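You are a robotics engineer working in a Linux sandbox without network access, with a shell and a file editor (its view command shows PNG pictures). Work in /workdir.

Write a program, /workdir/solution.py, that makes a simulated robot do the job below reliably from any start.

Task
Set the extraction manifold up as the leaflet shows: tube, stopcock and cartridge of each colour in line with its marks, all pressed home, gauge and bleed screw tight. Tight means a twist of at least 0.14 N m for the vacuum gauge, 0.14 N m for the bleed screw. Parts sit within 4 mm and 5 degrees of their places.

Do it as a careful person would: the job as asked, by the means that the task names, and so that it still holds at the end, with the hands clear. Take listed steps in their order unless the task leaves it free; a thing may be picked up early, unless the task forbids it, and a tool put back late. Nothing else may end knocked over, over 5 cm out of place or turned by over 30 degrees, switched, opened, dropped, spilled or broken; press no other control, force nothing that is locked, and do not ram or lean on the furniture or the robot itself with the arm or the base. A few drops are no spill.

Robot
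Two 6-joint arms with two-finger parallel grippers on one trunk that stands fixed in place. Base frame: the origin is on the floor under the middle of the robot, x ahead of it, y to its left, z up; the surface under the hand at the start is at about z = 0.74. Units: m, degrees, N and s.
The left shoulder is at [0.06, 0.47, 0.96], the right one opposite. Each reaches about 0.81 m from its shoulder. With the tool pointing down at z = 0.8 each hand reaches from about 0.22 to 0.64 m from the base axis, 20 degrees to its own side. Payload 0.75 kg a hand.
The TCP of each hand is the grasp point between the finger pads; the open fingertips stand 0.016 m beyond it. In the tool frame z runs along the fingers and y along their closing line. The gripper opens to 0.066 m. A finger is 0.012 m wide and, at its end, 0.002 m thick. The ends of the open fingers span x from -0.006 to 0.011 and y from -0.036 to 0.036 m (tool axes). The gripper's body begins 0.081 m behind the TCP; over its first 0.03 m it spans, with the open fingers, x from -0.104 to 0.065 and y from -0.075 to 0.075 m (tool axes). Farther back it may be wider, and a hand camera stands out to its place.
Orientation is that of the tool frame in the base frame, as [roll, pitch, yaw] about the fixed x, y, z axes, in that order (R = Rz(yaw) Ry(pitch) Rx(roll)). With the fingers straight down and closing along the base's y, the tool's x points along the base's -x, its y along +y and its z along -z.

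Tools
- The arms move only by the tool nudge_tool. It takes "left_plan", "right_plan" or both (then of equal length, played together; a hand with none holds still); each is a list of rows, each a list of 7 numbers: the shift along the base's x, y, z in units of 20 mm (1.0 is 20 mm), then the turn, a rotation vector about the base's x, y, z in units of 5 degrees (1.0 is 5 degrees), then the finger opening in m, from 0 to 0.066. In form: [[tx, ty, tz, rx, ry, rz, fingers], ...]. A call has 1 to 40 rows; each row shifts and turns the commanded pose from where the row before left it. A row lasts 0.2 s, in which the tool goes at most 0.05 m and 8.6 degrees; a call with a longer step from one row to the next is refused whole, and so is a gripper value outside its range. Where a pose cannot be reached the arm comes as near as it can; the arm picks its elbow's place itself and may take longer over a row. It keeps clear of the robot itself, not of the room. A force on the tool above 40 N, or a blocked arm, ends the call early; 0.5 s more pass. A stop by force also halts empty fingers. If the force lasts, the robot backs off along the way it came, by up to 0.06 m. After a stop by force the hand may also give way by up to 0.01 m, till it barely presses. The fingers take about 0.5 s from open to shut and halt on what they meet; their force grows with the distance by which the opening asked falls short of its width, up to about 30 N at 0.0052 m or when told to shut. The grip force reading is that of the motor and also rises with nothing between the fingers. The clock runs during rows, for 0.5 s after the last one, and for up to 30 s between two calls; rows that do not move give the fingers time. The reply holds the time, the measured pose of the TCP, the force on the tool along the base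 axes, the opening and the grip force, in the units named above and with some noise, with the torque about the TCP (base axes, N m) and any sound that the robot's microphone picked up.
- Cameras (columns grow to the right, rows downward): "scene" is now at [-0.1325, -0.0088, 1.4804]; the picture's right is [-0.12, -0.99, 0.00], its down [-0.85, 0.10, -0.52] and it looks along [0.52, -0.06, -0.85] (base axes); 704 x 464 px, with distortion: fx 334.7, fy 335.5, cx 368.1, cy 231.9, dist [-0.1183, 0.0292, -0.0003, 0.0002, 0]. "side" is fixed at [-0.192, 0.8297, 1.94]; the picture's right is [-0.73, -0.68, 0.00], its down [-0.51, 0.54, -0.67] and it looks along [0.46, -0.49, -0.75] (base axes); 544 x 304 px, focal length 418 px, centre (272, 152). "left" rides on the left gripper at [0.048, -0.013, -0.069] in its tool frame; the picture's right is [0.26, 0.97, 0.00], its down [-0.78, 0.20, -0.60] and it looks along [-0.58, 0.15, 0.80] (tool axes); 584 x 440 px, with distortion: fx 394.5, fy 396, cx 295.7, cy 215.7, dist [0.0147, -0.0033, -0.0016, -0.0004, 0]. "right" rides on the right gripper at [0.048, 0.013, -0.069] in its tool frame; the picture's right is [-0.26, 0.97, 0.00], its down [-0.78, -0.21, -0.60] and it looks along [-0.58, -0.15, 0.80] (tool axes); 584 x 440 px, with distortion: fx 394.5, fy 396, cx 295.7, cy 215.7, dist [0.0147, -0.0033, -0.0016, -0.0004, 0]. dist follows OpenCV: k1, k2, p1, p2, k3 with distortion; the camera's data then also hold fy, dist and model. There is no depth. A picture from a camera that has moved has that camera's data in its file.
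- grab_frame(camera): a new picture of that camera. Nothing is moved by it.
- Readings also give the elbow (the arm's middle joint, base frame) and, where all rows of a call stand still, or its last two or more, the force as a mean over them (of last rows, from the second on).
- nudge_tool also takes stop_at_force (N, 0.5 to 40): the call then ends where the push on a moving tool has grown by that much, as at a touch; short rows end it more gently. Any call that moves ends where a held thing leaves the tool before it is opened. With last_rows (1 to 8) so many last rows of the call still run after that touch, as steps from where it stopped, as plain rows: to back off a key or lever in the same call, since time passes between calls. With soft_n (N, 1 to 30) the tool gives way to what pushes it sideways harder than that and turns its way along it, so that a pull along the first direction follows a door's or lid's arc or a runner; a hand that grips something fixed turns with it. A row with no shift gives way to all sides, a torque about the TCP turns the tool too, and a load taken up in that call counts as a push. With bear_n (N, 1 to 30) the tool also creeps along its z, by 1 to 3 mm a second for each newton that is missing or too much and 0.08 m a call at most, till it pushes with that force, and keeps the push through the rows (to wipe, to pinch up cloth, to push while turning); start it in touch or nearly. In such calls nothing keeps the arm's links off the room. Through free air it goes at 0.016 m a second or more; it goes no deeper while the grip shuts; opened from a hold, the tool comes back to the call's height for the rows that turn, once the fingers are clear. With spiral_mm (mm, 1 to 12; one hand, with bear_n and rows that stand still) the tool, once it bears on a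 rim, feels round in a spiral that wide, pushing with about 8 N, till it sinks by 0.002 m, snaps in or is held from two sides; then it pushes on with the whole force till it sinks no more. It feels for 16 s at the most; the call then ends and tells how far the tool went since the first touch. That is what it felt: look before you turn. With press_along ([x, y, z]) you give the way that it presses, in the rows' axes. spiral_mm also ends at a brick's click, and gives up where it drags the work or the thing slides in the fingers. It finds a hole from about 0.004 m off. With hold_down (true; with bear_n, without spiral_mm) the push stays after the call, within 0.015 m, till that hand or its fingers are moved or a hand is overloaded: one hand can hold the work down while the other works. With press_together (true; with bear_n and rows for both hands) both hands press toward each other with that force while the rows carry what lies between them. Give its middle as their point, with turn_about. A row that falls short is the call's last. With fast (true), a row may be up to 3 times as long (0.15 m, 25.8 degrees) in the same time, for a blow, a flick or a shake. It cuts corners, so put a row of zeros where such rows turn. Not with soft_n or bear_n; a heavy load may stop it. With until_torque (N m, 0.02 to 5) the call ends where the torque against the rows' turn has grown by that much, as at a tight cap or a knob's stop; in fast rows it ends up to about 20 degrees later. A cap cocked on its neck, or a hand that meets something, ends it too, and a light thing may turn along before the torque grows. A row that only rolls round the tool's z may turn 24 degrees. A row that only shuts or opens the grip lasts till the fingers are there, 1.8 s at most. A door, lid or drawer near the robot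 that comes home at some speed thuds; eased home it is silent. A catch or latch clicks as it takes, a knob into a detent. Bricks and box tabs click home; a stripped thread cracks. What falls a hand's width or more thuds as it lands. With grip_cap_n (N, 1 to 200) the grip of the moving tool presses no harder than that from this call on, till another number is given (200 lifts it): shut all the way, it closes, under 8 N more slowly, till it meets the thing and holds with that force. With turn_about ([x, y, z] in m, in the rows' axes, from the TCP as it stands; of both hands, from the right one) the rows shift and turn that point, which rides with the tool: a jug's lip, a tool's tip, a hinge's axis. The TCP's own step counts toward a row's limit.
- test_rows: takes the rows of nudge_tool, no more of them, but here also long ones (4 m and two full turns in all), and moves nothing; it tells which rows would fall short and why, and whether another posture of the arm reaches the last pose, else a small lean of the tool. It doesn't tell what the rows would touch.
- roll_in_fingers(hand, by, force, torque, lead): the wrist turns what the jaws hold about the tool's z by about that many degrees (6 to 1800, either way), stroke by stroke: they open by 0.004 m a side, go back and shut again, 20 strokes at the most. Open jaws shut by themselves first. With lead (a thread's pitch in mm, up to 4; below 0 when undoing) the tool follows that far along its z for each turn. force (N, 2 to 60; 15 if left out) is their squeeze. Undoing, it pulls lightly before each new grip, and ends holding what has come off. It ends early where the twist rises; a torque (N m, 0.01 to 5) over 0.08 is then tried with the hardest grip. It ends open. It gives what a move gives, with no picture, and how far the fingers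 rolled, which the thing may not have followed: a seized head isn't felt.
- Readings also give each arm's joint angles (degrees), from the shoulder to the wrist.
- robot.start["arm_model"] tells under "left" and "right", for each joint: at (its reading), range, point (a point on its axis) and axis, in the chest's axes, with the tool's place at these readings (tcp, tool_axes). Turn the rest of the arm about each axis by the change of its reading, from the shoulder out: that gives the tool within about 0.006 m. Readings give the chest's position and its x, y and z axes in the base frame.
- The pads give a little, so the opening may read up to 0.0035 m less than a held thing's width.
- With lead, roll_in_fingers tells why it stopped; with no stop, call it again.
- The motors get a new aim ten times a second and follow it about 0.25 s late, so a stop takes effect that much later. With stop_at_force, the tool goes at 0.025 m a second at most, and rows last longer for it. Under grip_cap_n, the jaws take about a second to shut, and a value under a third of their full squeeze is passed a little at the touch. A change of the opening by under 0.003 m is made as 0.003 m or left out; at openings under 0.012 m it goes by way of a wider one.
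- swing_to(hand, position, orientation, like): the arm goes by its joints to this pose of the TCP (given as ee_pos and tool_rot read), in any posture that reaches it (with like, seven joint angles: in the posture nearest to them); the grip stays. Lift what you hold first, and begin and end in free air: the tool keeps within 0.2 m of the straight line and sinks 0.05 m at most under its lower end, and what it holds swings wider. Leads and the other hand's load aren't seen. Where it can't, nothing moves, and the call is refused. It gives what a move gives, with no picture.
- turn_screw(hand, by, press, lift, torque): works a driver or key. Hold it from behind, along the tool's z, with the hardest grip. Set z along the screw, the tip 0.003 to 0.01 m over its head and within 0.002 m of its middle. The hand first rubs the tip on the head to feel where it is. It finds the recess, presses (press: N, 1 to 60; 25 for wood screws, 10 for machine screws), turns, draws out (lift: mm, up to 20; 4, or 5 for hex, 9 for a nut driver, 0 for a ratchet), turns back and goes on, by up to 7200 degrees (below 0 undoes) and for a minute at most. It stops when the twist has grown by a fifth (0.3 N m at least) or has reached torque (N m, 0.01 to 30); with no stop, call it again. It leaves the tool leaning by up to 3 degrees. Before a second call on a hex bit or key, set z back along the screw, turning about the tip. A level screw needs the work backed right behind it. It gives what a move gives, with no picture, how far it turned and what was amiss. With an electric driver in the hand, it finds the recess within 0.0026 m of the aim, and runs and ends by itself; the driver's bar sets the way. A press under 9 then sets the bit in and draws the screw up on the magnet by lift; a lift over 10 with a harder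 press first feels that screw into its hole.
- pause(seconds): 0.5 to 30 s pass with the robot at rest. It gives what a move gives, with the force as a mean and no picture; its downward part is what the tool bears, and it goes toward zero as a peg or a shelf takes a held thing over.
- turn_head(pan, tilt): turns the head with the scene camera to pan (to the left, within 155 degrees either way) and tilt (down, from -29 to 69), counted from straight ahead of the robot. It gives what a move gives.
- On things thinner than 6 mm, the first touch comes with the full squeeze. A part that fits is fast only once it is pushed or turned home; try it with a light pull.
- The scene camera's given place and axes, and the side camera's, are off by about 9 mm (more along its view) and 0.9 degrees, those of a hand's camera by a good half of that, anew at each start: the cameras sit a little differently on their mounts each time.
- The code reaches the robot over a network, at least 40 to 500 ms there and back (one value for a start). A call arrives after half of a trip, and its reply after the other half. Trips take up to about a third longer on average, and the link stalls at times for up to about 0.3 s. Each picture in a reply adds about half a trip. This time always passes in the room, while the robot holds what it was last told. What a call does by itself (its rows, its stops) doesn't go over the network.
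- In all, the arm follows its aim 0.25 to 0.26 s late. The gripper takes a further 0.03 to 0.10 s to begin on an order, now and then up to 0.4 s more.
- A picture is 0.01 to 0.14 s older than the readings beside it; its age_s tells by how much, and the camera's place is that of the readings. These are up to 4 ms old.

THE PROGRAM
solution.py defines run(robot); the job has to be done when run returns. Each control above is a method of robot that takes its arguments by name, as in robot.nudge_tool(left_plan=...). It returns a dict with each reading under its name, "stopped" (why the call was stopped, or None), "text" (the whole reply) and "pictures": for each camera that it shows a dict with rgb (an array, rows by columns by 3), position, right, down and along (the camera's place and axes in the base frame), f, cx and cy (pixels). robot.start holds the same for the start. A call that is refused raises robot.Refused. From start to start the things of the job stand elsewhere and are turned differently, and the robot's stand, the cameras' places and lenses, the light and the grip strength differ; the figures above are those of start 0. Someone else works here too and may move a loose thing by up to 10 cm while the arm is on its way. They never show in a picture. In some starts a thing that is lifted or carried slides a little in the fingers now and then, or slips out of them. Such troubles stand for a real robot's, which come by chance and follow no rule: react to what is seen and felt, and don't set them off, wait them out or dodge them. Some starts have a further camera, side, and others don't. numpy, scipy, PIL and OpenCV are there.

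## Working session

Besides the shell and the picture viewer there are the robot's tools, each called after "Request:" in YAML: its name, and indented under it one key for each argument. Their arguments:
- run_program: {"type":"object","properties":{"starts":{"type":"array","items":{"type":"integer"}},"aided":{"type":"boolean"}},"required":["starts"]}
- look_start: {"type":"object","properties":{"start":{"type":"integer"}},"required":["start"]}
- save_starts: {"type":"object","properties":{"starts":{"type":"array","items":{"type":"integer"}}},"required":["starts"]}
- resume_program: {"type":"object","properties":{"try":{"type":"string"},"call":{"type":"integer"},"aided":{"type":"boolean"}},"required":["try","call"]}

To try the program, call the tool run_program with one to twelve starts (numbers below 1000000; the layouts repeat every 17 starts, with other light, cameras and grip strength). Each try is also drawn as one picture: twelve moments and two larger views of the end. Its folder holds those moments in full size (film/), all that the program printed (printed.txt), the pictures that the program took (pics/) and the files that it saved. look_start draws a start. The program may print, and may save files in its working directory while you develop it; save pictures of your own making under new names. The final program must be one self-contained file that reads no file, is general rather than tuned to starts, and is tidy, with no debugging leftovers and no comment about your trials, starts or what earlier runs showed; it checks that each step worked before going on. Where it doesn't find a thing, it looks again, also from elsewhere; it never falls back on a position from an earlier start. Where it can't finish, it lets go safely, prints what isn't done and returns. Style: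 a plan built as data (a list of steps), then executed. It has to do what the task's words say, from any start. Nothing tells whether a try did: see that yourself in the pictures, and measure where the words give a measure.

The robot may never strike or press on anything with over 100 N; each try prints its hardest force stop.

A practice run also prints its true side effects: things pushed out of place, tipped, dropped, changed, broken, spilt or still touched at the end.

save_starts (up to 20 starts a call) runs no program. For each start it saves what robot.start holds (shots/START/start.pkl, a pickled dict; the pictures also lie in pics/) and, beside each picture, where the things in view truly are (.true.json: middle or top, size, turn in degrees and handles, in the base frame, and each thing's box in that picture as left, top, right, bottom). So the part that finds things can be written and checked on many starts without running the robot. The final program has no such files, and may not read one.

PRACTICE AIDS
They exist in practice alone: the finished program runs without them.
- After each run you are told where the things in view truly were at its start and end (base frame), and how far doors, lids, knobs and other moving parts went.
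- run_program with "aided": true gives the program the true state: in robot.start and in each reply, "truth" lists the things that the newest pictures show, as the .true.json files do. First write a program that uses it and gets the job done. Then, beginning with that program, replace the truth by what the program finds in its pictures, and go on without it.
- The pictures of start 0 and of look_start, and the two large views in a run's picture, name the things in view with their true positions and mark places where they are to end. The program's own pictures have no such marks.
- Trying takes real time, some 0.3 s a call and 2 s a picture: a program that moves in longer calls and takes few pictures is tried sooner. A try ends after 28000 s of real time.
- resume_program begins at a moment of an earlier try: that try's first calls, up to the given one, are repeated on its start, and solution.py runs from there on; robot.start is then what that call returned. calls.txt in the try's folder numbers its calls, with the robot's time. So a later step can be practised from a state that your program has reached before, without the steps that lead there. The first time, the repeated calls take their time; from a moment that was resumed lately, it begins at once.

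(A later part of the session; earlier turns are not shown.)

```bash
cd /workdir/dev; cat p1_base.py p2_solids.py
```

```text
"""Sets up a vacuum extraction manifold with a two-armed robot.

The arms are soft and their readings are only roughly true, so every grasp and every insertion
is steered by the hand's own camera: solid models of the parts are fitted to the edges in its
pictures. The scene camera supplies a map of the bench, which is used to plan the grasps and to
slide the tank to where the working arm reaches it.
"""
from collections import namedtuple
from contextlib import contextmanager
from itertools import islice, product

import cv2
import numpy as np
from scipy.optimize import least_squares, linear_sum_assignment
from scipy.sparse import csr_matrix
from scipy.sparse.csgraph import dijkstra
from scipy.spatial import ConvexHull
from scipy.spatial.distance import cdist
from scipy.spatial.transform import Rotation

MM = 0.001
BENCH = 0.74
UP = np.array([0.0, 0.0, 1.0])
COLOURS = ("red", "yellow", "green", "blue", "purple")


class Trouble(Exception):
    """A step could not be done."""


class Lost(Trouble):
    """A thing is not where the map has it."""

    def __init__(self, thing):
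        super().__init__(f"the {thing.name} was not found")
        self.thing = thing


class Blocked(Trouble):
    """There is no way to bring the tank to where it is needed."""


class Dropped(Trouble):
    """A load has slipped out of the fingers."""


class Moved(Trouble):
    """A thing has turned up in another place, so that the way to it must be planned anew."""


# ----------------------------------------------------------------------------------------------
# Poses: 4 x 4 matrices, metres and degrees
# ----------------------------------------------------------------------------------------------

def turn(vector):
    return cv2.Rodrigues(np.asarray(vector, float))[0]


def turn_vector(matrix):
    return Rotation.from_matrix(matrix).as_rotvec()


def pose(place=(0, 0, 0), rotation=None):
    result = np.eye(4)
    result[:3, 3] = place
    if rotation is not None:
        result[:3, :3] = rotation
    return result


def planar(x, y, yaw, z=0.0):
    return pose((x, y, z), turn(UP * np.radians(yaw)))


def lift(height):
    return pose(UP * height)


def inverse(frame):
    rotation = frame[:3, :3].T
    return pose(-rotation @ frame[:3, 3], rotation)


def apply(frame, points):
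    return np.asarray(points, float) @ frame[:3, :3].T + frame[:3, 3]


def yaw_of(frame):
    return np.degrees(np.arctan2(frame[1, 0], frame[0, 0]))


def lean_of(frame):
    return np.degrees(np.arccos(np.clip(frame[2, 2], -1, 1)))


def wrap(angle):
    return (angle + 180) % 360 - 180


def unit(vectors):
    return vectors / (np.linalg.norm(vectors, axis=-1, keepdims=True) + 1e-12)


def tool_pose(place, heading, tilt=0.0):
    """The tool pointing down, then leant by tilt so that it points toward the heading."""
    leant = turn((0, -np.radians(tilt), 0)) @ np.diag([-1.0, 1.0, -1.0])
    return pose(place, turn(UP * np.radians(heading)) @ leant)


# ----------------------------------------------------------------------------------------------
# Solid models
# ----------------------------------------------------------------------------------------------

# How each material looks, as a multiple of the bench's red, green and blue, and how opaque it is.
LOOKS = {
    "white": (1.20, 1.27, 1.42, 1.0),
    "grey": (0.60, 0.63, 0.70, 1.0),
    "dark": (0.41, 0.45, 0.54, 1.0),
    "black": (0.22, 0.23, 0.27, 1.0),
    "finger": (0.16, 0.17, 0.19, 1.0),
    "brass": (0.80, 0.62, 0.17, 1.0),
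    "clear": (0.62, 0.68, 0.78, 0.65),
    "glass": (0.62, 0.82, 0.85, 0.14),
    "glass edges": (1.0, 1.0, 1.0, 0.0),
    "red": (1.10, 0.38, 0.40, 1.0),
    "yellow": (1.30, 1.18, 0.40, 1.0),
    "green": (0.42, 0.88, 0.60, 1.0),
    "blue": (0.42, 0.65, 1.38, 1.0),
    "purple": (0.72, 0.52, 1.18, 1.0),
}
SIDE_LIGHT = np.array([0.56, 0.53, 0.48])
EDGE_SPACING = 1.25 * MM


class Hull:
    """A convex solid with flat faces. trust tells how far a fit may rely on its edges."""

    through = 0

    def __init__(self, corners, look, trust=1.0):
        self.corners, self.look, self.trust = np.array(corners, float) * MM, look, trust
        hull = ConvexHull(self.corners)
        self.planes = hull.equations[np.unique(hull.equations.round(5), axis=0, return_index=True)[1]]
        self.lines = sorted(
            tuple(sorted(set(hull.simplices[face]) & set(hull.simplices[other])))
            for face, others in enumerate(hull.neighbors) for other in others
            if face < other and hull.equations[face, :3] @ hull.equations[other, :3] < 0.95)

    def edges(self):
        points, tangents = [], []
        for first, second in self.lines:
            start, span = self.corners[first], self.corners[second] - self.corners[first]
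            count = int(np.linalg.norm(span) / EDGE_SPACING - 0.33)
            points.append(start + np.outer((np.arange(count) + 1) / (count + 1), span))
            tangents.append(np.tile(unit(span), (count, 1)))
        return np.vstack(points), np.vstack(tangents)


class Cylinder:
    """An upright cylinder; one of no height is a printed disc or the mouth of a hole. A countersunk mouth
    shows through the last few mm of what lies over it."""

    def __init__(self, x, y, diameter, bottom, top, look, trust=1.0, through=0):
        self.flat, self.through = top == bottom, through * MM
        top += 0.05 * self.flat
        self.shape = np.array([x, y, diameter / 2, bottom, top]) * MM
        self.look, self.trust = look, trust
        x, y, radius = x * MM, y * MM, diameter / 2 * MM
        self.corners = np.array([(x + radius * np.cos(a), y + radius * np.sin(a), z * MM)
                                 for a in np.arange(8) * np.pi / 4 for z in (bottom, top)])

    def edges(self):
        x, y, radius, bottom, top = self.shape
        count = 24 if radius > 5.3 * MM else 12
        angles = np.arange(count) * 2 * np.pi / count
        outward = np.column_stack([np.cos(angles), np.sin(angles), 0 * angles])
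        heights = (top,) if self.flat else (bottom, top)
        return (np.vstack([(x, y, z) + radius * outward for z in heights]),
                np.vstack([np.cross(UP, outward)] * len(heights)))

    def outline(self, eye):
        """Points on the two lines that bound the cylinder as seen from the eye."""
        x, y, radius, bottom, top = self.shape
        count = int((top - bottom) / (1.5 * MM) - 0.33)
        toward = np.arctan2(eye[1] - y, eye[0] - x)
        spread = np.arccos(min(1.0, radius / (np.hypot(eye[0] - x, eye[1] - y) + 1e-9)))
        return np.array([(x + radius * np.cos(a), y + radius * np.sin(a), z)
                         for a in (toward - spread, toward + spread)
                         for z in np.linspace(bottom, top, max(count, 0) + 2)[1:-1]]).reshape(-1, 3)


def box(xs, ys, zs, look, trust=1.0):
    """A box between the given limits in mm; a single number stands for a width about zero."""
    xs, ys, zs = [(-v / 2, v / 2) if np.isscalar(v) else v for v in (xs, ys, zs)]
    return Hull([(x, y, z) for x in xs for y in ys for z in zs], look, trust)


class Model:
    """Solids that are fixed to one another."""

    def __init__(self, solids):
        self.solids = solids
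        self.rounds = [s for s in solids if isinstance(s, Cylinder)]
        hulls = [s for s in solids if isinstance(s, Hull)]
        self.shapes = np.array([s.shape for s in self.rounds]).reshape(-1, 5)
        most = max([len(s.planes) for s in hulls], default=1)
        self.planes = np.array([np.resize(s.planes, (most, 4)) for s in hulls]).reshape(-1, most, 4)
        self.looks = np.array([LOOKS[s.look] for s in self.rounds + hulls])
        self.corners = np.vstack([s.corners for s in solids])
        self.fixed_edges = [(*s.edges(), s) for s in solids if s.trust]

    def edges(self, eye):
        """Points, tangents, trust and glassiness of all edges that may show from the eye."""
        found = list(self.fixed_edges)
        for solid in self.rounds:
            if solid.trust:
                points = solid.outline(eye)
                found.append((points, np.tile(UP, (len(points), 1)), solid))
        counts = [len(f[0]) for f in found]
        return (np.vstack([f[0] + f[2].through * unit(eye - f[0]) for f in found]), np.vstack([f[1] for f in found]),
                np.repeat([f[2].trust for f in found], counts),
                np.repeat([f[2].look.startswith("glass") for f in found], counts))

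    def gap(self, points):
        """How far each point is from the nearest solid, at least."""
        sideways = np.linalg.norm(points[:, None, :2] - self.shapes[:, :2], axis=2) - self.shapes[:, 2]
        rounds = np.maximum(sideways, np.maximum(self.shapes[:, 3] - points[:, 2:], points[:, 2:] - self.shapes[:, 4]))
        hulls = (self.planes[..., :3] @ points.T + self.planes[..., 3:]).max(1).T
        return np.hstack([rounds, hulls]).min(1)

    def hits(self, eye, rays):
        """Distance to each solid along each ray (infinite for a miss), and whether it is hit from above."""
        with np.errstate(divide="ignore", invalid="ignore"):
            offset = eye[:2] - self.shapes[:, :2]
            flat = (rays[:, :2] ** 2).sum(1)[:, None] + 1e-12
            half = rays[:, :2] @ offset.T
            root = np.sqrt(half ** 2 - flat * ((offset ** 2).sum(1) - self.shapes[:, 2] ** 2))
            low, high = [(self.shapes[:, k] - eye[2]) / rays[:, 2:] for k in (3, 4)]
            side, cap = (-half - root) / flat, np.minimum(low, high)
            enter, leave = np.maximum(side, cap), np.minimum((-half + root) / flat, np.maximum(low, high))
            round_hits = np.where((enter < leave) & (enter > 0), enter, np.inf) - [s.through for s in self.rounds]
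            round_tops = (cap > side) & (rays[:, 2:] < 0)
            slope = (rays @ self.planes[..., :3].reshape(-1, 3).T).reshape(len(rays), *self.planes.shape[:2])
            reach = -(self.planes[..., :3] @ eye + self.planes[..., 3]) / slope
            entries = np.where(slope < 0, reach, -np.inf)
            enter, leave = entries.max(2), np.where(slope > 0, reach, np.inf).min(2)
            hull_hits = np.where((enter < leave) & (enter > 0), enter, np.inf)
            hull_tops = self.planes[np.arange(len(self.planes)), entries.argmax(2), 2] > 0.8
        return np.hstack([round_hits, hull_hits]), np.hstack([round_tops, hull_tops])


def trace(scene, eye, rays, reach=None):
    """The colour that each ray meets in a scene of (model, pose) pairs, and how much light gets
    as far as reach."""
    distances, tops, looks = [], [], []
    for model, frame in scene:
        distance, top = model.hits(apply(inverse(frame), eye), rays @ frame[:3, :3])
        met = np.isfinite(distance).any(0)
        distances.append(distance[:, met])
        tops.append(top[:, met])
        looks.append(model.looks[met])
    distances, tops, looks = np.hstack(distances), np.hstack(tops), np.vstack(looks)
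    order = np.argsort(distances, 1)[:, :9]
    distances, tops = np.take_along_axis(distances, order, 1), np.take_along_axis(tops, order, 1)
    opacity = looks[order, 3] * np.isfinite(distances)
    colours = looks[order, :3] * np.where((tops | (opacity < 1))[..., None], 1.0, SIDE_LIGHT)
    through = np.cumprod(np.column_stack([np.ones(len(rays)), 1 - opacity]), 1)
    colour = (colours * (opacity * through[:, :-1])[..., None]).sum(1) + through[:, -1:]
    if reach is None:
        return colour
    return colour, np.prod(1 - opacity * (distances < reach[:, None] - 0.4 * MM), 1)
```

```bash
cd /workdir/dev; cat p3_vision.py p4_things.py
```

```text
# ----------------------------------------------------------------------------------------------
# Pictures, and fitting models to them
# ----------------------------------------------------------------------------------------------

def tones(colours):
    """Brightness, green against red and blue against green, as logarithms."""
    logs = np.log(np.maximum(colours, 0) + 0.08)
    return np.stack([np.log(np.maximum(colours.mean(-1), 0) + 0.08),
                     logs[..., 1] - logs[..., 0], logs[..., 2] - logs[..., 1]], -1)


def bench_colour(pixels):
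    """The commonest warm, bright colour among the pixels."""
    pixels = pixels.reshape(-1, 3)
    level = pixels.mean(1)
    pixels = pixels[(level > 0.55 * np.percentile(level, 90)) & (pixels.max(1) < 252)] + 1
    casts = np.log(pixels[:, 1:] / pixels[:, :2])
    counts, reds, blues = np.histogram2d(*casts.T, bins=100, range=[(-0.6, 0.4)] * 2)
    counts = cv2.GaussianBlur(counts, (0, 0), 1.2)
    peaks = np.argwhere((counts == cv2.dilate(counts, np.ones((5, 5)))) & (counts > 0.25 * counts.max()))
    red, blue = peaks[np.argmin(peaks.sum(1))]
    near = np.hypot(casts[:, 0] - reds[red] - 0.005, casts[:, 1] - blues[blue] - 0.005) < 0.03
    return np.median(pixels[near], 0)


class Picture:
    """A picture with its lens and the camera's pose; colours are multiples of the bench's."""

    def __init__(self, data, frame=None, bench=None):
        axes = np.column_stack([data["right"], data["down"], data["along"]])
        self.frame = pose(data["position"], Rotation.from_matrix(axes).as_matrix()) if frame is None else frame
        self.focal = np.array([data["f"], data.get("fy", data["f"])])
        self.centre = np.array([data["cx"], data["cy"]])
        self.distortion = np.array(data.get("dist", np.zeros(5)), float)
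        rgb = np.asarray(data["rgb"], np.float32)
        self.size = np.array(rgb.shape[1::-1])
        small = cv2.blur(rgb, (3, 3))[::3, ::3].reshape(-1, 3)
        self.bench = bench_colour(small) if bench is None else bench
        ratios = small / self.bench
        bare = (np.abs(tones(ratios)[:, 1:]).max(1) < 0.035) & (ratios.mean(1) > 0.5)
        level = np.median(ratios[bare]) if bare.mean() > 0.04 else np.percentile(ratios.mean(1), 90) / 1.1
        self.colours = (rgb / (self.bench * level)).astype(np.float32)

    @property
    def eye(self):
        return self.frame[:3, 3]

    def project(self, points):
        """Pixels of points; those behind or far beside the camera land far outside the picture."""
        seen = (points - self.eye) @ self.frame[:3, :3]
        depth = np.maximum(seen[..., 2], 1e-6)
        x, y = np.clip(seen[..., 0] / depth, -9, 9), np.clip(seen[..., 1] / depth, -9, 9)
        k1, k2, p1, p2, k3 = self.distortion
        square = np.minimum(x * x + y * y, 2.5)
        radial = 1 + square * (k1 + square * (k2 + square * k3))
        bent = np.stack([x * radial + 2 * p1 * x * y + p2 * (square + 2 * x * x),
                         y * radial + 2 * p2 * x * y + p1 * (square + 2 * y * y)], -1)
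        return bent * self.focal + self.centre - 0.5

    def rays(self, pixels):
        lens = np.array([[self.focal[0], 0, self.centre[0]], [0, self.focal[1], self.centre[1]], [0, 0, 1]])
        flat = cv2.undistortPoints(np.asarray(pixels, float).reshape(-1, 1, 2) + 0.5, lens, self.distortion)
        return unit(np.column_stack([flat[:, 0], np.ones(len(flat))])) @ self.frame[:3, :3].T

    def shows(self, pixels, margin=0):
        return ((pixels > margin) & (pixels < self.size - 1 - margin)).all(-1)

    def sample(self, pixels, image=None):
        pixels = pixels.astype(np.float32)
        return cv2.remap(self.colours if image is None else image, pixels[..., 0], pixels[..., 1],
                         cv2.INTER_LINEAR, borderMode=cv2.BORDER_REPLICATE)


class Matches:
    """The edges of a model that should show in a picture, and where they are found in it."""

    def __init__(self, picture, model, frame, others, search):
        self.picture = picture
        points, tangents, trust, glass = model.edges(apply(inverse(frame), picture.eye))
        placed = apply(frame, points)
        pixels = picture.project(placed)
        along = picture.project(placed + tangents @ frame[:3, :3].T * MM) - pixels
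        scale = np.linalg.norm(along, axis=1)
        stride = np.ceil(4.0 / (scale * EDGE_SPACING / MM + 1e-6)).clip(1, 99).astype(int)
        index = np.flatnonzero(picture.shows(pixels, 5) & (np.arange(len(points)) % stride == 0))
        self.count = 0
        if len(index):
            index, sides = self._showing(index, placed, pixels, unit(along), glass, [(model, frame)] + others)
            self.count = len(index)
        self.index, self.points, self.trust = index, points[index], trust[index]
        self.normals = unit(along[index]) @ np.array([[0.0, 1.0], [-1.0, 0.0]])
        self.pixels = pixels[index]
        self.shifts = self.steps = np.zeros((0, 2 * search + 1))
        if self.count:
            self.shifts, self.steps = self._search(sides, glass[index], search)

    def _showing(self, index, placed, pixels, along, glass, scene):
        """Keeps the edge points that are in sight and have a clear, lone step of colour."""
        picture = self.picture
        away = placed[index] - picture.eye
        reach = np.linalg.norm(away, axis=1)
        index = index[trace(scene, picture.eye, away / reach[:, None], reach)[1] > 0.4]
        if not len(index):
            return index, None
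        normals = along[index] @ np.array([[0.0, 1.0], [-1.0, 0.0]])
        probes = pixels[index, None] + np.array([-2.2, -0.5, 0.5, 2.2])[:, None] * normals[:, None]
        sides = tones(trace(scene, picture.eye, picture.rays(probes))).reshape(-1, 4, 3)
        weights = np.array([1.0, 4.0, 3.0])
        step = np.linalg.norm((sides[:, 2] - sides[:, 1]) * weights, axis=1)
        clutter = sum(np.linalg.norm((sides[:, a] - sides[:, b]) * weights, axis=1) for a, b in ((0, 1), (2, 3)))
        keep = (step > np.where(glass[index], 0.08, 0.12)) & (clutter < 0.4 * step)
        return index[keep], sides[keep, 1:3]

    def _search(self, sides, glass, search):
        """The steps of colour along each normal: where they lie, and how like the expected one they are."""
        offsets = np.arange(-search - 4, search + 5)
        along = self.normals @ np.array([[0.0, 1.0], [-1.0, 0.0]])
        line = self.pixels[:, None] + offsets[:, None] * self.normals[:, None]
        spread = np.where(glass, 2.0, 1.0)[:, None, None] * along[:, None]
        profile = np.mean([self.picture.sample(line + k * spread) for k in (-1.5, -0.5, 0.5, 1.5)], 0)
        profile = cv2.sepFilter2D(profile, -1, np.array([0.25, 0.5, 0.25]), np.ones(1))
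        shades, expected = tones(profile), sides[:, 1] - sides[:, 0]
        tint = cv2.sepFilter2D(shades[..., 1], -1, np.array([-1.0, -1.0, 0, 1.0, 1.0]), np.ones(1))
        strength = np.where(glass[:, None], (tint * np.sign(expected[:, 1:2]))[:, 1:-1],
                            np.linalg.norm(profile[:, 2:] - profile[:, :-2], axis=2))[:, 2:-2]
        before, peak, after = strength[:, :-2], strength[:, 1:-1], strength[:, 2:]
        left, right = shades[:, 2:-6], shades[:, 6:-2]
        size = np.linalg.norm(expected[:, 1:], axis=1, keepdims=True)
        grain = 0.02 * (np.exp(-sides[..., 0].min(1, keepdims=True)) - 0.8)
        slack = np.column_stack([0.22 + 0.4 * np.abs(expected[:, 0]),
                                 0.02 + 0.4 * size + grain, 0.03 + 0.4 * size + grain])
        cost = (((right - left - 0.85 * expected[:, None]) / slack[:, None]) ** 2).sum(2)
        for seen, side in ((left, sides[:, 0]), (right, sides[:, 1])):
            vivid = np.linalg.norm(side[:, 1:], axis=1, keepdims=True)
            slack = np.array([0.6, 0.05, 0.07]) + np.array([0, 0.45, 0.45]) * (vivid + 0.3 * size + 2 * grain)
            cost += np.minimum((((seen - side[:, None]) / slack[:, None]) ** 2).sum(2), 5)
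        faint = np.where(glass, 0.03, 0.05)[:, None]
        quality = np.exp(-cost / 6) * np.maximum(peak, 0) ** 2 / (peak ** 2 + faint ** 2)
        quality *= (peak >= before) & (peak > after)
        within = (0.5 * (after - before) / np.maximum(2 * peak - before - after, 1e-6)).clip(-0.5, 0.5)
        return offsets[4:-4] + within, quality

    def predict(self, frame):
        """How many pixels each edge shifts along its normal if the model stands at frame."""
        return ((self.picture.project(apply(frame, self.points)) - self.pixels) * self.normals).sum(1)


class Fit:
    """The pose of a model that best explains the edges in a picture with other things in it.

    The pose may leave the guess by about slack = (mm along x, y, z, degrees about x, y, z), about the
    pivot and in the given axes of the model. Edges are searched for within fewer and fewer pixels.
    """

    def __init__(self, picture, model, others, guess, slack, pivot=(0, 0, 0), searches=(24, 8, 4), axes=np.eye(3)):
        self.guess, self.pivot = guess, np.asarray(pivot, float)
        root = np.kron(np.eye(2), axes) / np.r_[np.array(slack[:3]) * MM, np.radians(slack[3:])]
        self.stiffness = root @ root.T
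        self.change = np.zeros(6)
        for search in searches:
            self.matches = Matches(picture, model, self.frame, others, search)
            if search > 6 and self.matches.steps.any():
                self._vote(search)
            for tolerance in np.geomspace(1.0 + search / 6, 0.7 + search / 16, 4):
                self._improve(tolerance)
        self._judge()

    def _moved(self, change):
        rotation = turn(change[3:])
        return self.guess @ pose(self.pivot + change[:3] - rotation @ self.pivot, rotation)

    @property
    def frame(self):
        return self._moved(self.change)

    def _linearise(self):
        shifts = self.matches.predict(self.frame)
        moved = [self.matches.predict(self._moved(self.change + 1e-6 * axis)) for axis in np.eye(6)]
        return shifts, (np.column_stack(moved) - shifts[:, None]) / 1e-6

    def _nearest(self, shifts, tolerance):
        """For each edge, how far the likeliest step lies from it, and how good that step is."""
        errors = shifts[:, None] - self.matches.shifts
        best = np.argmax(self.matches.steps / (1 + (errors / (2 * tolerance)) ** 2), 1)[:, None]
        return np.take_along_axis(errors, best, 1)[:, 0], np.take_along_axis(self.matches.steps, best, 1)[:, 0]

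    def _vote(self, search):
        """Draws poses from handfuls of steps and takes the one that the most telling edges agree with."""
        slopes, steps, trust = self._linearise()[1], self.matches.steps, self.matches.trust
        spread = np.linalg.inv(slopes.T @ (slopes * trust[:, None]) / 4 + self.stiffness)
        say = np.sqrt(((slopes @ spread) * slopes).sum(1)) * trust
        chances = (steps ** 2 * say[:, None]).ravel()
        drawn = np.random.default_rng(0).choice(chances.size, (1500, 8), p=chances / chances.sum())
        chosen, shifts = slopes[drawn // steps.shape[1]], self.matches.shifts.ravel()[drawn][..., None]
        across = chosen.transpose(0, 2, 1) / 2
        changes = np.linalg.solve(across @ chosen + self.stiffness,
                                  across @ shifts - (self.stiffness @ self.change)[:, None])[..., 0]
        changes[0] = 0
        width = 0.8 + search / 16
        near = cv2.GaussianBlur(steps, (0, 0), width, sigmaY=0.01, borderType=cv2.BORDER_CONSTANT) * 2.5 * width
        near = np.pad(np.minimum(near, steps.max(1, keepdims=True)), ((0, 0), (1, 1)))
        columns = np.rint(changes @ slopes.T).astype(int).clip(-search - 1, search + 1) + search + 1
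        strain = (((self.change + changes) @ self.stiffness) * (self.change + changes)).sum(1)
        self.change = self.change + changes[np.argmax(near[np.arange(len(say)), columns] @ say / say.sum() - 0.004 * strain)]

    def _improve(self, tolerance):
        shifts, slopes = self._linearise()
        errors, quality = self._nearest(shifts, tolerance)
        weights = quality * self.matches.trust / (1 + (errors / tolerance) ** 2) ** 2 / (2 * tolerance) ** 2
        self.information = slopes.T @ (slopes * weights[:, None]) + self.stiffness
        self.change = self.change - np.linalg.solve(
            self.information, slopes.T @ (weights * errors) + self.stiffness @ self.change)

    def _judge(self):
        """support is the share of the expected edges that are where the model puts them, weakest the
        same for the direction with the least of it, and doubt how far the pivot may be off."""
        shifts, slopes = self._linearise()
        errors, quality = self._nearest(shifts, 1.0)
        trust = self.matches.trust
        agreed = trust * (np.abs(errors) < 1.5) * (quality > 0.12)
        expected, found = [slopes.T @ (slopes * share[:, None]) / 20 + self.stiffness for share in (trust, agreed)]
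        self.support = agreed.sum() / (trust.sum() + 5)
        self.weakest = min(np.linalg.eigvals(np.linalg.solve(expected, found)).real.min(), self.support)
        self.doubt = np.sqrt(np.trace(np.linalg.inv(self.information)[:3, :3]))


def ramp(values, start, end):
    return np.clip((values - start) / (end - start), 0, 1)


def kinds_in(picture):
    """For each kind of surface, how much each pixel looks like it (0 to 1)."""
    shades = tones(cv2.GaussianBlur(picture.colours, (0, 0), 0.7))
    level, green, blue = np.exp(shades[..., 0]) - 0.08, shades[..., 1], shades[..., 2]
    neutral = tones(np.array(LOOKS["white"][:3]))[1:] / 2
    cast = shades[..., 1:] - neutral
    vivid = ramp(np.linalg.norm(cast, axis=2), 0.15, 0.45) * ramp(level, 0.16, 0.26)
    kinds = {}
    for name in COLOURS:
        kinds[name] = vivid * ramp(unit(cast) @ unit(tones(np.array(LOOKS[name][:3]))[1:] - neutral), 0.72, 0.9)
    kinds["vivid"] = np.max([kinds[name] for name in COLOURS], 0)
    kinds["dark"] = ramp(level, 0.7, 0.5) * (1 - vivid)
    kinds["white"] = ramp(blue, 0.04, 0.09) * ramp(level, 0.75, 0.95) * (1 - vivid)
    kinds["tinted"] = ramp(green, 0.012, 0.04) * ramp(level, 0.6, 0.75) * ramp(blue - green, 0.04, 0.01) * (1 - vivid)
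    kinds["bench"] = ramp(green, 0.04, 0.02) * ramp(blue, 0.08, 0.04) * ramp(level, 0.55, 0.7) * (1 - vivid)
    return {name: image.astype(np.float32) for name, image in kinds.items()}


def search_bench(picture, kinds, probes, centre, reach, yaws, cell, wanted=3, base=BENCH):
    """The likeliest poses, with scores, of a thing that stands within reach = (x, y) of the centre.

    Probes are (x, y, z in mm, kind of surface, weight) in the thing's own axes.
    """
    margin = int(np.ceil(max(np.hypot(p[0], p[1]) for p in probes) * MM / cell)) + 1
    counts = [int(r / cell) for r in reach]
    xs, ys = [c + np.arange(-n - margin, n + margin + 1) * cell for c, n in zip(centre, counts)]
    grid = np.stack(np.meshgrid(xs, ys, indexing="ij"), -1)
    layers = {}
    for height in {p[2] for p in probes}:
        pixels = picture.project(np.dstack([grid, np.full(grid.shape[:2], base + height * MM)]))
        for kind in {p[3] for p in probes if p[2] == height}:
            layers[height, kind] = picture.sample(pixels, kinds[kind]) * picture.shows(pixels)
    scores = np.zeros((len(yaws), 2 * counts[0] + 1, 2 * counts[1] + 1), np.float32)
    offsets = np.array([p[:3] for p in probes]) * MM
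    for score, yaw in zip(scores, yaws):
        for (i, j, _), probe in zip(np.rint(apply(planar(0, 0, yaw), offsets) / cell).astype(int) + margin, probes):
            score += probe[4] * layers[probe[2], probe[3]][i:i + score.shape[0], j:j + score.shape[1]]
    scores /= sum(p[4] for p in probes if p[4] > 0)
    best = scores.max(0)
    found = []
    for _ in range(wanted):
        i, j = np.unravel_index(best.argmax(), best.shape)
        found.append((best[i, j], planar(xs[i + margin], ys[j + margin], yaws[scores[:, i, j].argmax()], base)))
        cv2.circle(best, (int(j), int(i)), int(0.025 / cell), -9, -1)
    return found


def fingers(opening):
    """Both fingers in the tool's axes."""
    solids = []
    for side in (1, -1):
        inner = opening / MM / 2 - 0.1
        tip = [(x, side * (inner + y), 16) for x in (-1.5, 8.5) for y in (0, 1.7)]
        knee = [(x, side * (inner + y), -29) for x in (-17.6, 17.6) for y in (4.45, 21.3)]
        root = [(x, side * (inner + y), z) for x, z in ((-19, -29), (19, -27), (30, -37), (30, -60), (-28, -60))
                for y in (4, 26)]
        solids += [Hull(tip + knee, "finger"), Hull(root, "finger", 0)]
    return Model(solids)


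# ----------------------------------------------------------------------------------------------
# The things on the bench (sizes in mm; each has its origin under its middle)
# ----------------------------------------------------------------------------------------------

Part = namedtuple("Part", "kind colour")
GAUGE, BLEED = Part("gauge", "black"), Part("bleed screw", "brass")
PORT_PITCH, RACK_PITCH = 34, 37
THREAD_X, THREAD_START, THREAD_END = 116, 48.5, 42.3
SEATS = {"tube": 4, "gauge": THREAD_START, "bleed screw": THREAD_START, "stopcock": 42, "cartridge": 70}
BANDS = {"tube": 62, "cartridge": 59, "stopcock": 17}
TANK_FLOOR, TANK_RIM, LID_LEGS, LID_TOP, CARRIER_TOP = 6, 95, 28, 50, 52
STACKING = {"tank": 0.0, "carrier": TANK_FLOOR * MM, "lid": (TANK_RIM - LID_LEGS) * MM}


def part_solids(part, x=0, z=0):
    """The solids of a small part whose lowest point is at x, z. What stands high on the lid is no guide
    to the lid's pose."""
    def ring(diameter, bottom, top, look, trust=1.0):
        return Cylinder(x, 0, diameter, z + bottom, z + top, look, trust * (z <= SEATS["stopcock"]))

    if part.kind == "tube":
        return [ring(16, 4, 50, "clear", 0.5), ring(16, 50, 73.5, part.colour), ring(16, 73.5, 75, "clear", 0.2)]
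    if part.kind == "cartridge":
        return [ring(4, 0, 10, "clear", 0.3), ring(16, 12, 46, "clear", 0.5), ring(16, 46, 72, part.colour),
                ring(20, 72.5, 74, "clear", 0.2)]
    if part.kind == "stopcock":
        return [ring(4, 0, 8, "white", 0.3), ring(12, 8, 26, part.colour), ring(12, 26, 36, "white"),
                box((x - 1.4, x + 1.4), (-14.6, -10.7), (z + 10.4, z + 25.5), part.colour),
                box((x - 3, x + 3), (-10.7, 0), (z + 15, z + 21), part.colour, 0)]
    if part.kind == "gauge":
        return [ring(10, 0, 17, "brass", 0), ring(40, 17, 34, "black"), ring(37.5, 34, 35, "black"),
                ring(35.8, 35, 35, "white")]
    return [ring(10, 0, 17, "brass", 0), ring(25.6, 17, 28.3, "brass"), ring(24.6, 28.3, 29, "brass")]


class Thing:
    """Something that stands on the bench, with the small parts that it holds."""

    def __init__(self, name, size, solids, probes, walls=None):
        self.name, self.size, self.solids, self.own_probes = name, size, solids, probes
        self.walls = walls
        self.holds = {}
        self.frame = None
        self.stack = [self]
        self._models = {}

    @property
    def is_rack(self):
        return self.name.endswith("rack")

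    @property
    def bulk(self):
        """What a hand must keep clear of."""
        return self.walls or self.model

    def outline(self, margin=0.0):
        """The corners of its footprint, in its own axes."""
        half = np.array(self.size[:2]) * MM / 2 + margin
        return np.array([(x * half[0], y * half[1], 0) for x, y in ((1, 1), (-1, 1), (-1, -1), (1, -1))])

    @property
    def model(self):
        key = frozenset(self.holds.items())
        if key not in self._models:
            parts = [solid for part, seat in self.holds.items() for solid in part_solids(part, *seat)]
            self._models[key] = Model(self.solids + parts)
        return self._models[key]

    @property
    def probes(self):
        """Points of the thing, with the kind of surface that shows there."""
        marks = {kind: (height, "vivid") for kind, height in BANDS.items()}
        marks.update({"gauge": (35, "white"), "bleed screw": (27, "yellow")})
        return self.own_probes + [(x, 0, z + marks[part.kind][0], marks[part.kind][1], 2)
                                  for part, (x, z) in self.holds.items()]

    def move_to(self, frame):
        """Moves it on the map, with all that it stands on or that stands on it."""
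        change = frame @ inverse(self.frame)
        for thing in self.stack:
            moved = change @ thing.frame
            thing.frame = planar(*moved[:2, 3], yaw_of(moved), thing.frame[2, 3])

    @contextmanager
    def lacking(self, part):
        """Leaves one part out for a while."""
        holds, self.holds = self.holds, {other: seat for other, seat in self.holds.items() if other != part}
        try:
            yield
        finally:
            self.holds = holds

    def seat(self, part):
        x, z = self.holds[part]
        return pose((x * MM, 0, z * MM))


def grid(xs, ys, zs, kind, weight=1.0):
    return [(x, y, z, kind, weight) for x in xs for y in ys for z in zs]


def make_tank():
    """Each glass surface tints what lies behind it, so the tank is made of thin sheets."""
    def sheet(level):
        return level - 0.05, level

    solids = [box(279.4, 77.4, (-2, TANK_RIM), "glass edges"), box(268.4, 66, (7, TANK_RIM), "glass edges"),
              box(268.4, 66, sheet(7), "glass", 0)]
    for side in (1, -1):
        for x, y, bottom in ((139.7, 38.7, -2), (134.2, 33, 7)):
            solids += [box(2 * x, sheet(side * y), (bottom, TANK_RIM), "glass", 0),
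                       box(sheet(side * x), 2 * y, (bottom, TANK_RIM), "glass", 0)]
        solids += [box(279.4, (side * 33, side * 38.7), sheet(TANK_RIM), "glass", 0),
                   box((side * 134.2, side * 139.7), 66, sheet(TANK_RIM), "glass", 0)]
    probes = grid((-132, -90, -45, 0, 45, 90, 132), (-33, 33), (8, 48, 87), "tinted")
    walls = [box(280, (side * 33, side * 39), (0, TANK_RIM), "glass", 0) for side in (1, -1)]
    walls += [box((side * 134, side * 140), 78, (0, TANK_RIM), "glass", 0) for side in (1, -1)]
    return Thing("tank", (280, 78, TANK_RIM), solids, probes, Model(walls))


def make_carrier():
    solids = [box(265, 62, (0, 4), "white"), box(244, 38, (47, CARRIER_TOP), "white"),
              box(170, 32, (4, 20), "grey", 0)]
    solids += [Cylinder(side * 108, 0, 14, 4, 84, "white") for side in (1, -1)]
    probes = grid((-112, -88, -51, -17, 17, 51, 88, 112), (-13, 0, 13), (CARRIER_TOP,), "white", 0.4)
    probes += grid((-125, 125), (-24, 24), (4,), "white", 0.5)
    for index, colour in enumerate(COLOURS):
        x = (index - 2) * PORT_PITCH
        solids += [Cylinder(x, 0, 17.5, CARRIER_TOP, CARRIER_TOP, "grey", 0.4),
                   box((x - 9, x + 9), (-19.1, -11.5), (47, CARRIER_TOP + 0.1), colour)]
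        probes += [(x, -15, CARRIER_TOP, colour, 2), (x, 0, CARRIER_TOP, "dark", 0.6)]
    return Thing("carrier", (265, 62, 84), solids, probes)


def make_lid():
    solids = [box(280, 78, (30, 38), "white"), box(279, 77, (LID_LEGS, 30), "black", 0),
              box(265, 26, (38, LID_TOP), "white"), box((132, 152), 6, (41, 47), "brass", 0)]
    solids += [Cylinder(x, y, 8, 1, LID_LEGS, "black", 0.5) for x in (-129, 129) for y in (-28, 28)]
    solids += [Cylinder(x, 0, 11, LID_TOP, LID_TOP, "grey", 0.5) for x in (-THREAD_X, THREAD_X)]
    probes = grid((-130, -95, 95, 130), (-30, 30), (38,), "white") + grid((-51, -17, 17, 51), (0, 30), (44,), "white")
    for index, colour in enumerate(COLOURS):
        x = (index - 2) * PORT_PITCH
        solids += [Cylinder(x, -26, 16.8, 38, 38, colour), Cylinder(x, 0, 4.3, LID_TOP - 1.3, LID_TOP - 1.3, "dark", 2, 3)]
        probes.append((x, -26, 38, colour, 3))
    return Thing("lid", (304, 78, LID_TOP), solids, probes)


def make_leaflet():
    """A board that leans back from the front edge of its footprint."""
    board = Hull([(x, y, z) for x in (-212, 212) for y, z in ((-80, 0), (80, 257), (80, 0))], "white", 0)
    probes = []
    for share in (0.04, 0.3, 0.6, 0.96):
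        y, z = 160 * share - 80, round(257 * share)
        probes += grid((-200, -140, -70, 0, 70, 140, 200), (y,), (z,), "white")
        probes += grid((-226, 226), (y,), (z,), "white", -1)
    probes += grid((-200, -100, 0, 100, 200), (-92,), (0,), "white", -1)
    probes += grid((-200, -100, 0, 100, 200), (88,), (272,), "white", -1)
    return Thing("leaflet", (424, 160, 257), [board], probes)


# For each kind of rack: its length, width and height, and how high above the bench its parts stand.
RACKS = {"tube": (190, 44, 30, 4), "cartridge": (190, 44, 34, 4), "stopcock": (190, 48, 16, 8),
         "screw": (130, 56, 18, 10)}


def make_rack(kind, colours=COLOURS):
    length, width, height, foot = RACKS[kind]
    xs, ys = np.linspace(-1, 1, 6) * (length / 2 - 6), (6 - width / 2, width / 2 - 6)
    probes = grid(xs, ys, (3, height), "dark", 0.5)
    probes += grid((-length / 2 - 12, length / 2 + 12), (0,), (height // 2,), "dark", -1)
    rack = Thing(kind + " rack", (length, width, height), [box(length, width, (0, height), "dark")], probes)
    if kind == "screw":
        rack.holds = {BLEED: (-33, foot), GAUGE: (33, foot)}
    else:
        rack.holds = {Part(kind, colour): ((index - 2) * RACK_PITCH, foot) for index, colour in enumerate(colours)}
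    return rack
```

```bash
cd /workdir/dev; cat p5_arm.py p6_bench.py
```

```text
# ----------------------------------------------------------------------------------------------
# The arms
# ----------------------------------------------------------------------------------------------

WIDEST = 0.066
# Its weight lets each joint sag below its command, and friction leaves it some play about that.
SAG = np.radians([0.0, -0.9, -0.5, 0.0, 0.1, 0.0])
PLAY = np.radians([0.14, 1.2, 0.25, 0.17, 0.3, 0.15])
SAG_DOUBT = np.radians([0.08, 0.4, 0.3, 0.3, 0.3, 0.1])
STIFFNESS = np.degrees([3.3, 3.3, 4.9, 2.0, 2.0, 2.0])
# How much the end of a move scatters, and how far off the command may be after a call led by force.
SCATTER = np.r_[[0.7 * MM] * 3, np.radians([0.14] * 3)]
AIM_DOUBT = np.r_[[8 * MM] * 3, np.radians([1.0] * 3)]


def spin(axis, angle):
    return turn(np.eye(3)[axis] * angle)


def heading_of(tool):
    return np.degrees(np.arctan2(-tool[0, 1], tool[1, 1]))


class Linkage:
    """The geometry of an arm: waist, shoulder, elbow and a spherical wrist."""

    def __init__(self, start, side):
        model = start["arm_model"][side]
        points = np.array(model["point"])
        self.shoulder = np.array(start["chest position"]) + points[1]
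        self.upper, self.fore, self.hand = np.linalg.norm(
            np.diff([points[1], points[3], points[5], model["tcp"]], axis=0), axis=1)
        self.crank = np.arccos((points[3] - points[1])[2] / self.upper) * np.sign(
            np.cross(UP, points[3] - points[1]) @ model["axis"][1]) - np.radians(model["at"][1])
        self.limits = np.radians(np.delete(model["range"], 2, 0))

    def tool(self, joints):
        waist = spin(2, joints[0])
        upper, fore = waist @ spin(1, joints[1] + self.crank), waist @ spin(1, joints[1] + joints[2])
        rotation = fore @ spin(2, joints[3]) @ spin(1, joints[4]) @ spin(2, joints[5])
        return pose(self.shoulder + self.upper * upper[:, 2] + self.fore * fore[:, 2] + self.hand * rotation[:, 2],
                    rotation)

    def stretch(self, tools):
        """The wrist's distance from the shoulder, as a share of the most there can be."""
        wrists = tools[..., :3, 3] - self.hand * tools[..., :3, 2]
        return np.linalg.norm(wrists - self.shoulder, axis=-1) / (self.upper + self.fore)

    def joints(self, tool):
        x, y, z = tool[:3, 3] - self.hand * tool[:3, 2] - self.shoulder
        distance = min(np.sqrt(x * x + y * y + z * z), 0.998 * (self.upper + self.fore))
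        slope = np.arctan2(np.hypot(x, y), z)
        upper = slope - np.arccos((distance ** 2 + self.upper ** 2 - self.fore ** 2) / (2 * distance * self.upper))
        fore = slope + np.arccos((distance ** 2 + self.fore ** 2 - self.upper ** 2) / (2 * distance * self.fore))
        waist = np.arctan2(y, x)
        wrist = (spin(2, waist) @ spin(1, fore)).T @ tool[:3, :3]
        return np.array([waist, upper - self.crank, fore - upper + self.crank, np.arctan2(wrist[1, 2], wrist[0, 2]),
                         np.arccos(np.clip(wrist[2, 2], -1, 1)), np.arctan2(wrist[2, 1], -wrist[2, 0])])

    def jacobian(self, joints):
        base = self.tool(joints)
        moved = [self.tool(joints + 1e-5 * axis) for axis in np.eye(6)]
        return np.array([np.r_[m[:3, 3] - base[:3, 3], turn_vector(m[:3, :3] @ base[:3, :3].T)] for m in moved]).T / 1e-5

    def between(self, start, end, step):
        """Poses from start to end, turning the way round that the wrist allows."""
        rolled = self.joints(end) - self.joints(start)
        swing = np.degrees(rolled[0] - rolled[5])
        swing = np.radians(swing + wrap(heading_of(end) - heading_of(start) - swing))
        rest = turn_vector(spin(2, -swing) @ end[:3, :3] @ start[:3, :3].T)
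        shift = end[:3, 3] - start[:3, 3]
        count = int(max(np.linalg.norm(shift), 0.27 * np.hypot(swing, np.linalg.norm(rest))) / step) + 1
        return [pose(start[:3, 3] + t * shift, spin(2, t * swing) @ turn(t * rest) @ start[:3, :3])
                for t in np.arange(1, count + 1) / count]


class Arm:
    """Moves one arm to poses. Its joints stand off their readings by offsets, and its shoulder off its
    given place by a shift. A Kalman filter follows the sag and the play of the joints, and the error in
    what it takes the standing command to be."""

    def __init__(self, robot, side):
        self.robot, self.side = robot, side
        self.linkage = Linkage(robot.start, side)
        self.offsets, self.shift, self.snapped = np.zeros(6), np.zeros(3), False
        self.drags = []
        self.note(robot.start)
        self.opening, self.sag, self.play = WIDEST, SAG, PLAY
        self.doubt = np.diag(np.r_[SAG_DOUBT, 0.3 * PLAY, np.zeros(6)] ** 2)
        self.forget_aim()

    def note(self, reply):
        rotation = Rotation.from_euler("xyz", reply[self.side + "_tool_rot"], degrees=True).as_matrix()
        self.joints = self.linkage.joints(pose(reply[self.side + "_ee_pos"] + self.shift, rotation)) + self.offsets
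        self.tool = self.linkage.tool(self.joints)
        self.width, self.reply = reply[self.side + "_grip_width"], reply
        self.snapped = self.snapped or "snap" in reply.get("text", "")
        return reply

    def correct(self, offsets, shift):
        self.sag = self.sag - (offsets - self.offsets)
        self.linkage.shoulder = self.linkage.shoulder + shift - self.shift
        self.aim = pose(shift - self.shift) @ self.aim
        self.offsets, self.shift = offsets, shift
        self.note(self.reply)

    def forget_aim(self):
        """For when the robot has moved its command by itself."""
        self.aim = self.linkage.tool(self.joints + self.sag)
        self.doubt[12:], self.doubt[:, 12:] = 0, 0
        self.doubt[12:, 12:] = np.diag(AIM_DOUBT ** 2)

    def send(self, aims, **options):
        """Commands one pose after the other; returns why the robot stopped, if it did."""
        rows = []
        for aim in aims:
            shift, swing = aim[:3, 3] - self.aim[:3, 3], turn_vector(aim[:3, :3] @ self.aim[:3, :3].T)
            parts = int(max(np.linalg.norm(shift) / 0.048, np.degrees(np.linalg.norm(swing)) / 8.3)) + 1
            rows += [[*map(float, np.r_[shift / 0.02, np.degrees(swing) / 5] / parts), self.opening]] * parts
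            self.aim = aim
        for first in range(0, len(rows), 40):
            reply = self.note(self.robot.nudge_tool(**{self.side + "_plan": rows[first:first + 40]}, **options))
            if reply["stopped"]:
                self.forget_aim()
                return reply["stopped"]
        return None

    def glide(self, *targets, step=25 * MM, free=True, **options):
        """Goes through the targets on straight lines. In free air the miss at the end is learnt from."""
        path = [self.tool]
        for target in targets:
            path += self.linkage.between(path[-1], target, step)
        began, last, way, aims = self.joints, self.joints, np.zeros(6), []
        for joints in map(self.linkage.joints, path[1:]):
            moving = np.abs(joints - last) > np.radians(0.06)
            way = np.where(moving, np.sign(joints - last), way)
            if not aims:
                aims.append(self.linkage.tool(last + self.sag + 0.8 * way * self.play))
            last = np.where(moving, joints, last)
            aims.append(self.linkage.tool(last + self.sag + way * self.play))
        stopped = self.send(aims + aims[-1:], **options)
        change = min(np.abs(self.joints - began).max() / np.radians(40), 1)
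        self.doubt[:12, :12] += np.diag(np.r_[SAG_DOUBT, 0.2 * PLAY] ** 2) * (change ** 2 + 0.003)
        self.drags += [self.support] * free
        if free and not stopped and not self.resting:
            moved = self.joints - began
            self._learn(np.where(way, way, np.sign(moved) * (np.abs(moved) > np.radians(0.2))))
        return stopped

    @property
    def support(self):
        return self.reply[self.side + "_contact_force"][2]

    @property
    def resting(self):
        """Whether more than the friction of its joints holds the hand up."""
        return self.support > 5 + max(5, np.percentile(self.drags, 80))

    def _learn(self, way):
        """A joint that has just moved stands at one end of its play."""
        known, to_joints = way != 0, np.linalg.inv(self.linkage.jacobian(self.joints))
        slopes = np.hstack([np.eye(6), np.diag(way), -to_joints])[known]
        surprise = (self.linkage.joints(self.aim) - self.joints - self.sag - way * self.play)[known]
        noise = (to_joints * SCATTER ** 2) @ to_joints.T + np.eye(6) * np.radians(0.07) ** 2
        gain = self.doubt @ slopes.T @ np.linalg.inv(slopes @ self.doubt @ slopes.T + noise[np.ix_(known, known)])
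        sag, play, shift, swing = np.split(gain @ surprise, [6, 12, 15])
        self.doubt = self.doubt - gain @ slopes @ self.doubt
        self.sag, self.play = self.sag + sag, np.clip(self.play + play, 0.2 * PLAY, 3 * PLAY)
        self.aim = pose(self.aim[:3, 3] + shift, turn(swing) @ self.aim[:3, :3])

    def miss(self, target, point=(0, 0, 0)):
        """How far a point of the tool is from where the target puts it; height counts half, and a
        degree as a millimetre."""
        swing = np.degrees(np.linalg.norm(turn_vector(target[:3, :3] @ self.tool[:3, :3].T)))
        return max(np.linalg.norm((apply(target, point) - apply(self.tool, point)) * (1, 1, 0.5)), swing * MM)

    def go(self, *targets, within=2 * MM, step=25 * MM, point=(0, 0, 0)):
        """Glides through the targets and corrects until the last one is met."""
        for attempt in range(6):
            if attempt and (self.resting or self.miss(targets[-1], point) < within):
                break
            stopped = self.glide(*(targets[-1:] if attempt else targets), step=step)
            if stopped:
                raise Trouble(f"the {self.side} arm was stopped: {stopped}")

    def grip(self, opening, **options):
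        self.opening = float(np.clip(opening, 0, WIDEST))
        self.send([self.aim], **options)

    def flex(self, force):
        """How far the joints give when the tool pushes straight down with a force."""
        return -force * self.linkage.jacobian(self.joints)[2] / STIFFNESS

    def push(self, tool, force):
        """Moves a little way to a pose and leans down there with a force, the shoulder leading."""
        joints = self.linkage.joints(tool)
        way = np.sign(joints - self.joints) * (np.abs(joints - self.joints) > np.radians(0.1))
        way[1] = 1
        self.send([self.linkage.tool(joints + self.sag + way * self.play + self.flex(share * force))
                   for share in (0, 0, 0.35, 0.7, 1, 1)])

    def ease(self):
        self.send([self.linkage.tool(self.joints + self.sag - 0.3 * self.play * np.eye(6)[1])] * 2)

    def roll(self, angles, force=0.0, **options):
        """Rolls the wrist clockwise through the angles; returns whether it was stopped, and the twist it feels."""
        joints = self.linkage.joints(self.aim) + self.flex(force)
        stopped = self.send([self.linkage.tool(joints + np.eye(6)[5] * np.radians(a)) for a in angles], **options)
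        return stopped, -np.dot(self.reply[self.side + "_torque"], self.tool[:3, 2])
# ----------------------------------------------------------------------------------------------
# The map of the bench
# ----------------------------------------------------------------------------------------------

MAP_CENTRE, MAP_REACH, MAP_CELL = np.array([0.5, 0.0]), np.array([0.4, 0.75]), 5 * MM


def silhouette(picture, thing, grow):
    """The pixels that a thing may cover."""
    pixels = picture.project(apply(thing.frame, thing.model.corners)).clip(-2000, 2000)
    mask = np.zeros(picture.colours.shape[:2], np.uint8)
    cv2.fillConvexPoly(mask, cv2.convexHull(np.rint(pixels).astype(np.int32)), 1)
    return cv2.dilate(mask, np.ones((2 * grow + 1, 2 * grow + 1))) > 0


class Bench:
    """Where the things stand, and on which cells of the map there is ground for them."""

    def __init__(self, robot):
        self.robot = robot
        self.tank, self.carrier, self.lid, self.leaflet = make_tank(), make_carrier(), make_lid(), make_leaflet()
        self.racks = [make_rack(kind) for kind in RACKS]
        self.ground = None

    @property
    def things(self):
        """All that is not in a hand."""
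        return [t for t in (self.tank, self.carrier, self.lid, *self.racks, self.leaflet) if t.frame is not None]

    def picture(self):
        return Picture(self.robot.grab_frame(camera="scene")["pictures"]["scene"])

    def survey(self):
        """Finds all things in the scene camera's picture; returns those that it doesn't find."""
        picture = self.picture()
        kinds = kinds_in(picture)
        bare, missing = kinds["bench"].copy(), []
        for group in ([self.lid], [self.tank], [self.carrier], list(self.racks), [self.leaflet]):
            while group:
                (score, frame), thing = max(((self._search(picture, kinds, t), t) for t in group), key=lambda f: f[0][0])
                group.remove(thing)
                thing.frame = frame
                if score < 0.3:
                    missing.append(thing)
                elif thing is not self.leaflet:
                    bare[silhouette(picture, thing, 3)] = 1
                    for image in kinds.values():
                        image[silhouette(picture, thing, 0)] = 0
        xs, ys = [np.arange(c - r, c + r, MAP_CELL) for c, r in zip(MAP_CENTRE, MAP_REACH)]
        pixels = picture.project(np.stack(np.meshgrid(xs, ys, [BENCH], indexing="ij"), -1)[:, :, 0])
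        ground = ((picture.sample(pixels, bare) > 0.5) & picture.shows(pixels)).astype(np.uint8)
        self.ground = cv2.erode(cv2.medianBlur(ground, 3), np.ones((5, 5)))
        return missing

    def locate(self, thing):
        """Looks round the place of a thing with the scene camera, and follows it on the map if it has moved."""
        picture = self.picture()
        kinds = kinds_in(picture)
        for other in self.things:
            if other not in thing.stack + [self.leaflet, self.tank]:
                for image in kinds.values():
                    image[silhouette(picture, other, 0)] = 0
        score, frame = search_bench(picture, kinds, thing.probes, thing.frame[:2, 3], (0.14, 0.14),
                                    yaw_of(thing.frame) + np.arange(-40, 41, 2), 3 * MM, 1, thing.frame[2, 3])[0]
        log('LOCATE', thing.name, score, fmt(frame))  #D
        if score > 0.3 and np.linalg.norm(apply(frame, thing.outline()) - apply(thing.frame, thing.outline()), axis=1).max() > 0.025:
            thing.move_to(frame)

    def _search(self, picture, kinds, thing):
        if thing is self.leaflet:
            return search_bench(picture, kinds, thing.probes, (0.8, 0), (0.2, 0.4), np.arange(-120, -59, 3), 6 * MM, 1)[0]
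        yaws = np.arange(0, 360, 4) if thing in (self.lid, self.carrier) else np.arange(-180, 0, 4)
        score, frame = search_bench(picture, kinds, thing.probes, (0.48, 0), (0.3, 0.58), yaws, 4 * MM, 1)[0]
        return search_bench(picture, kinds, thing.probes, frame[:2, 3], (0.01, 0.01),
                            yaw_of(frame) + np.arange(-5, 6), 1.5 * MM, 1)[0]
```

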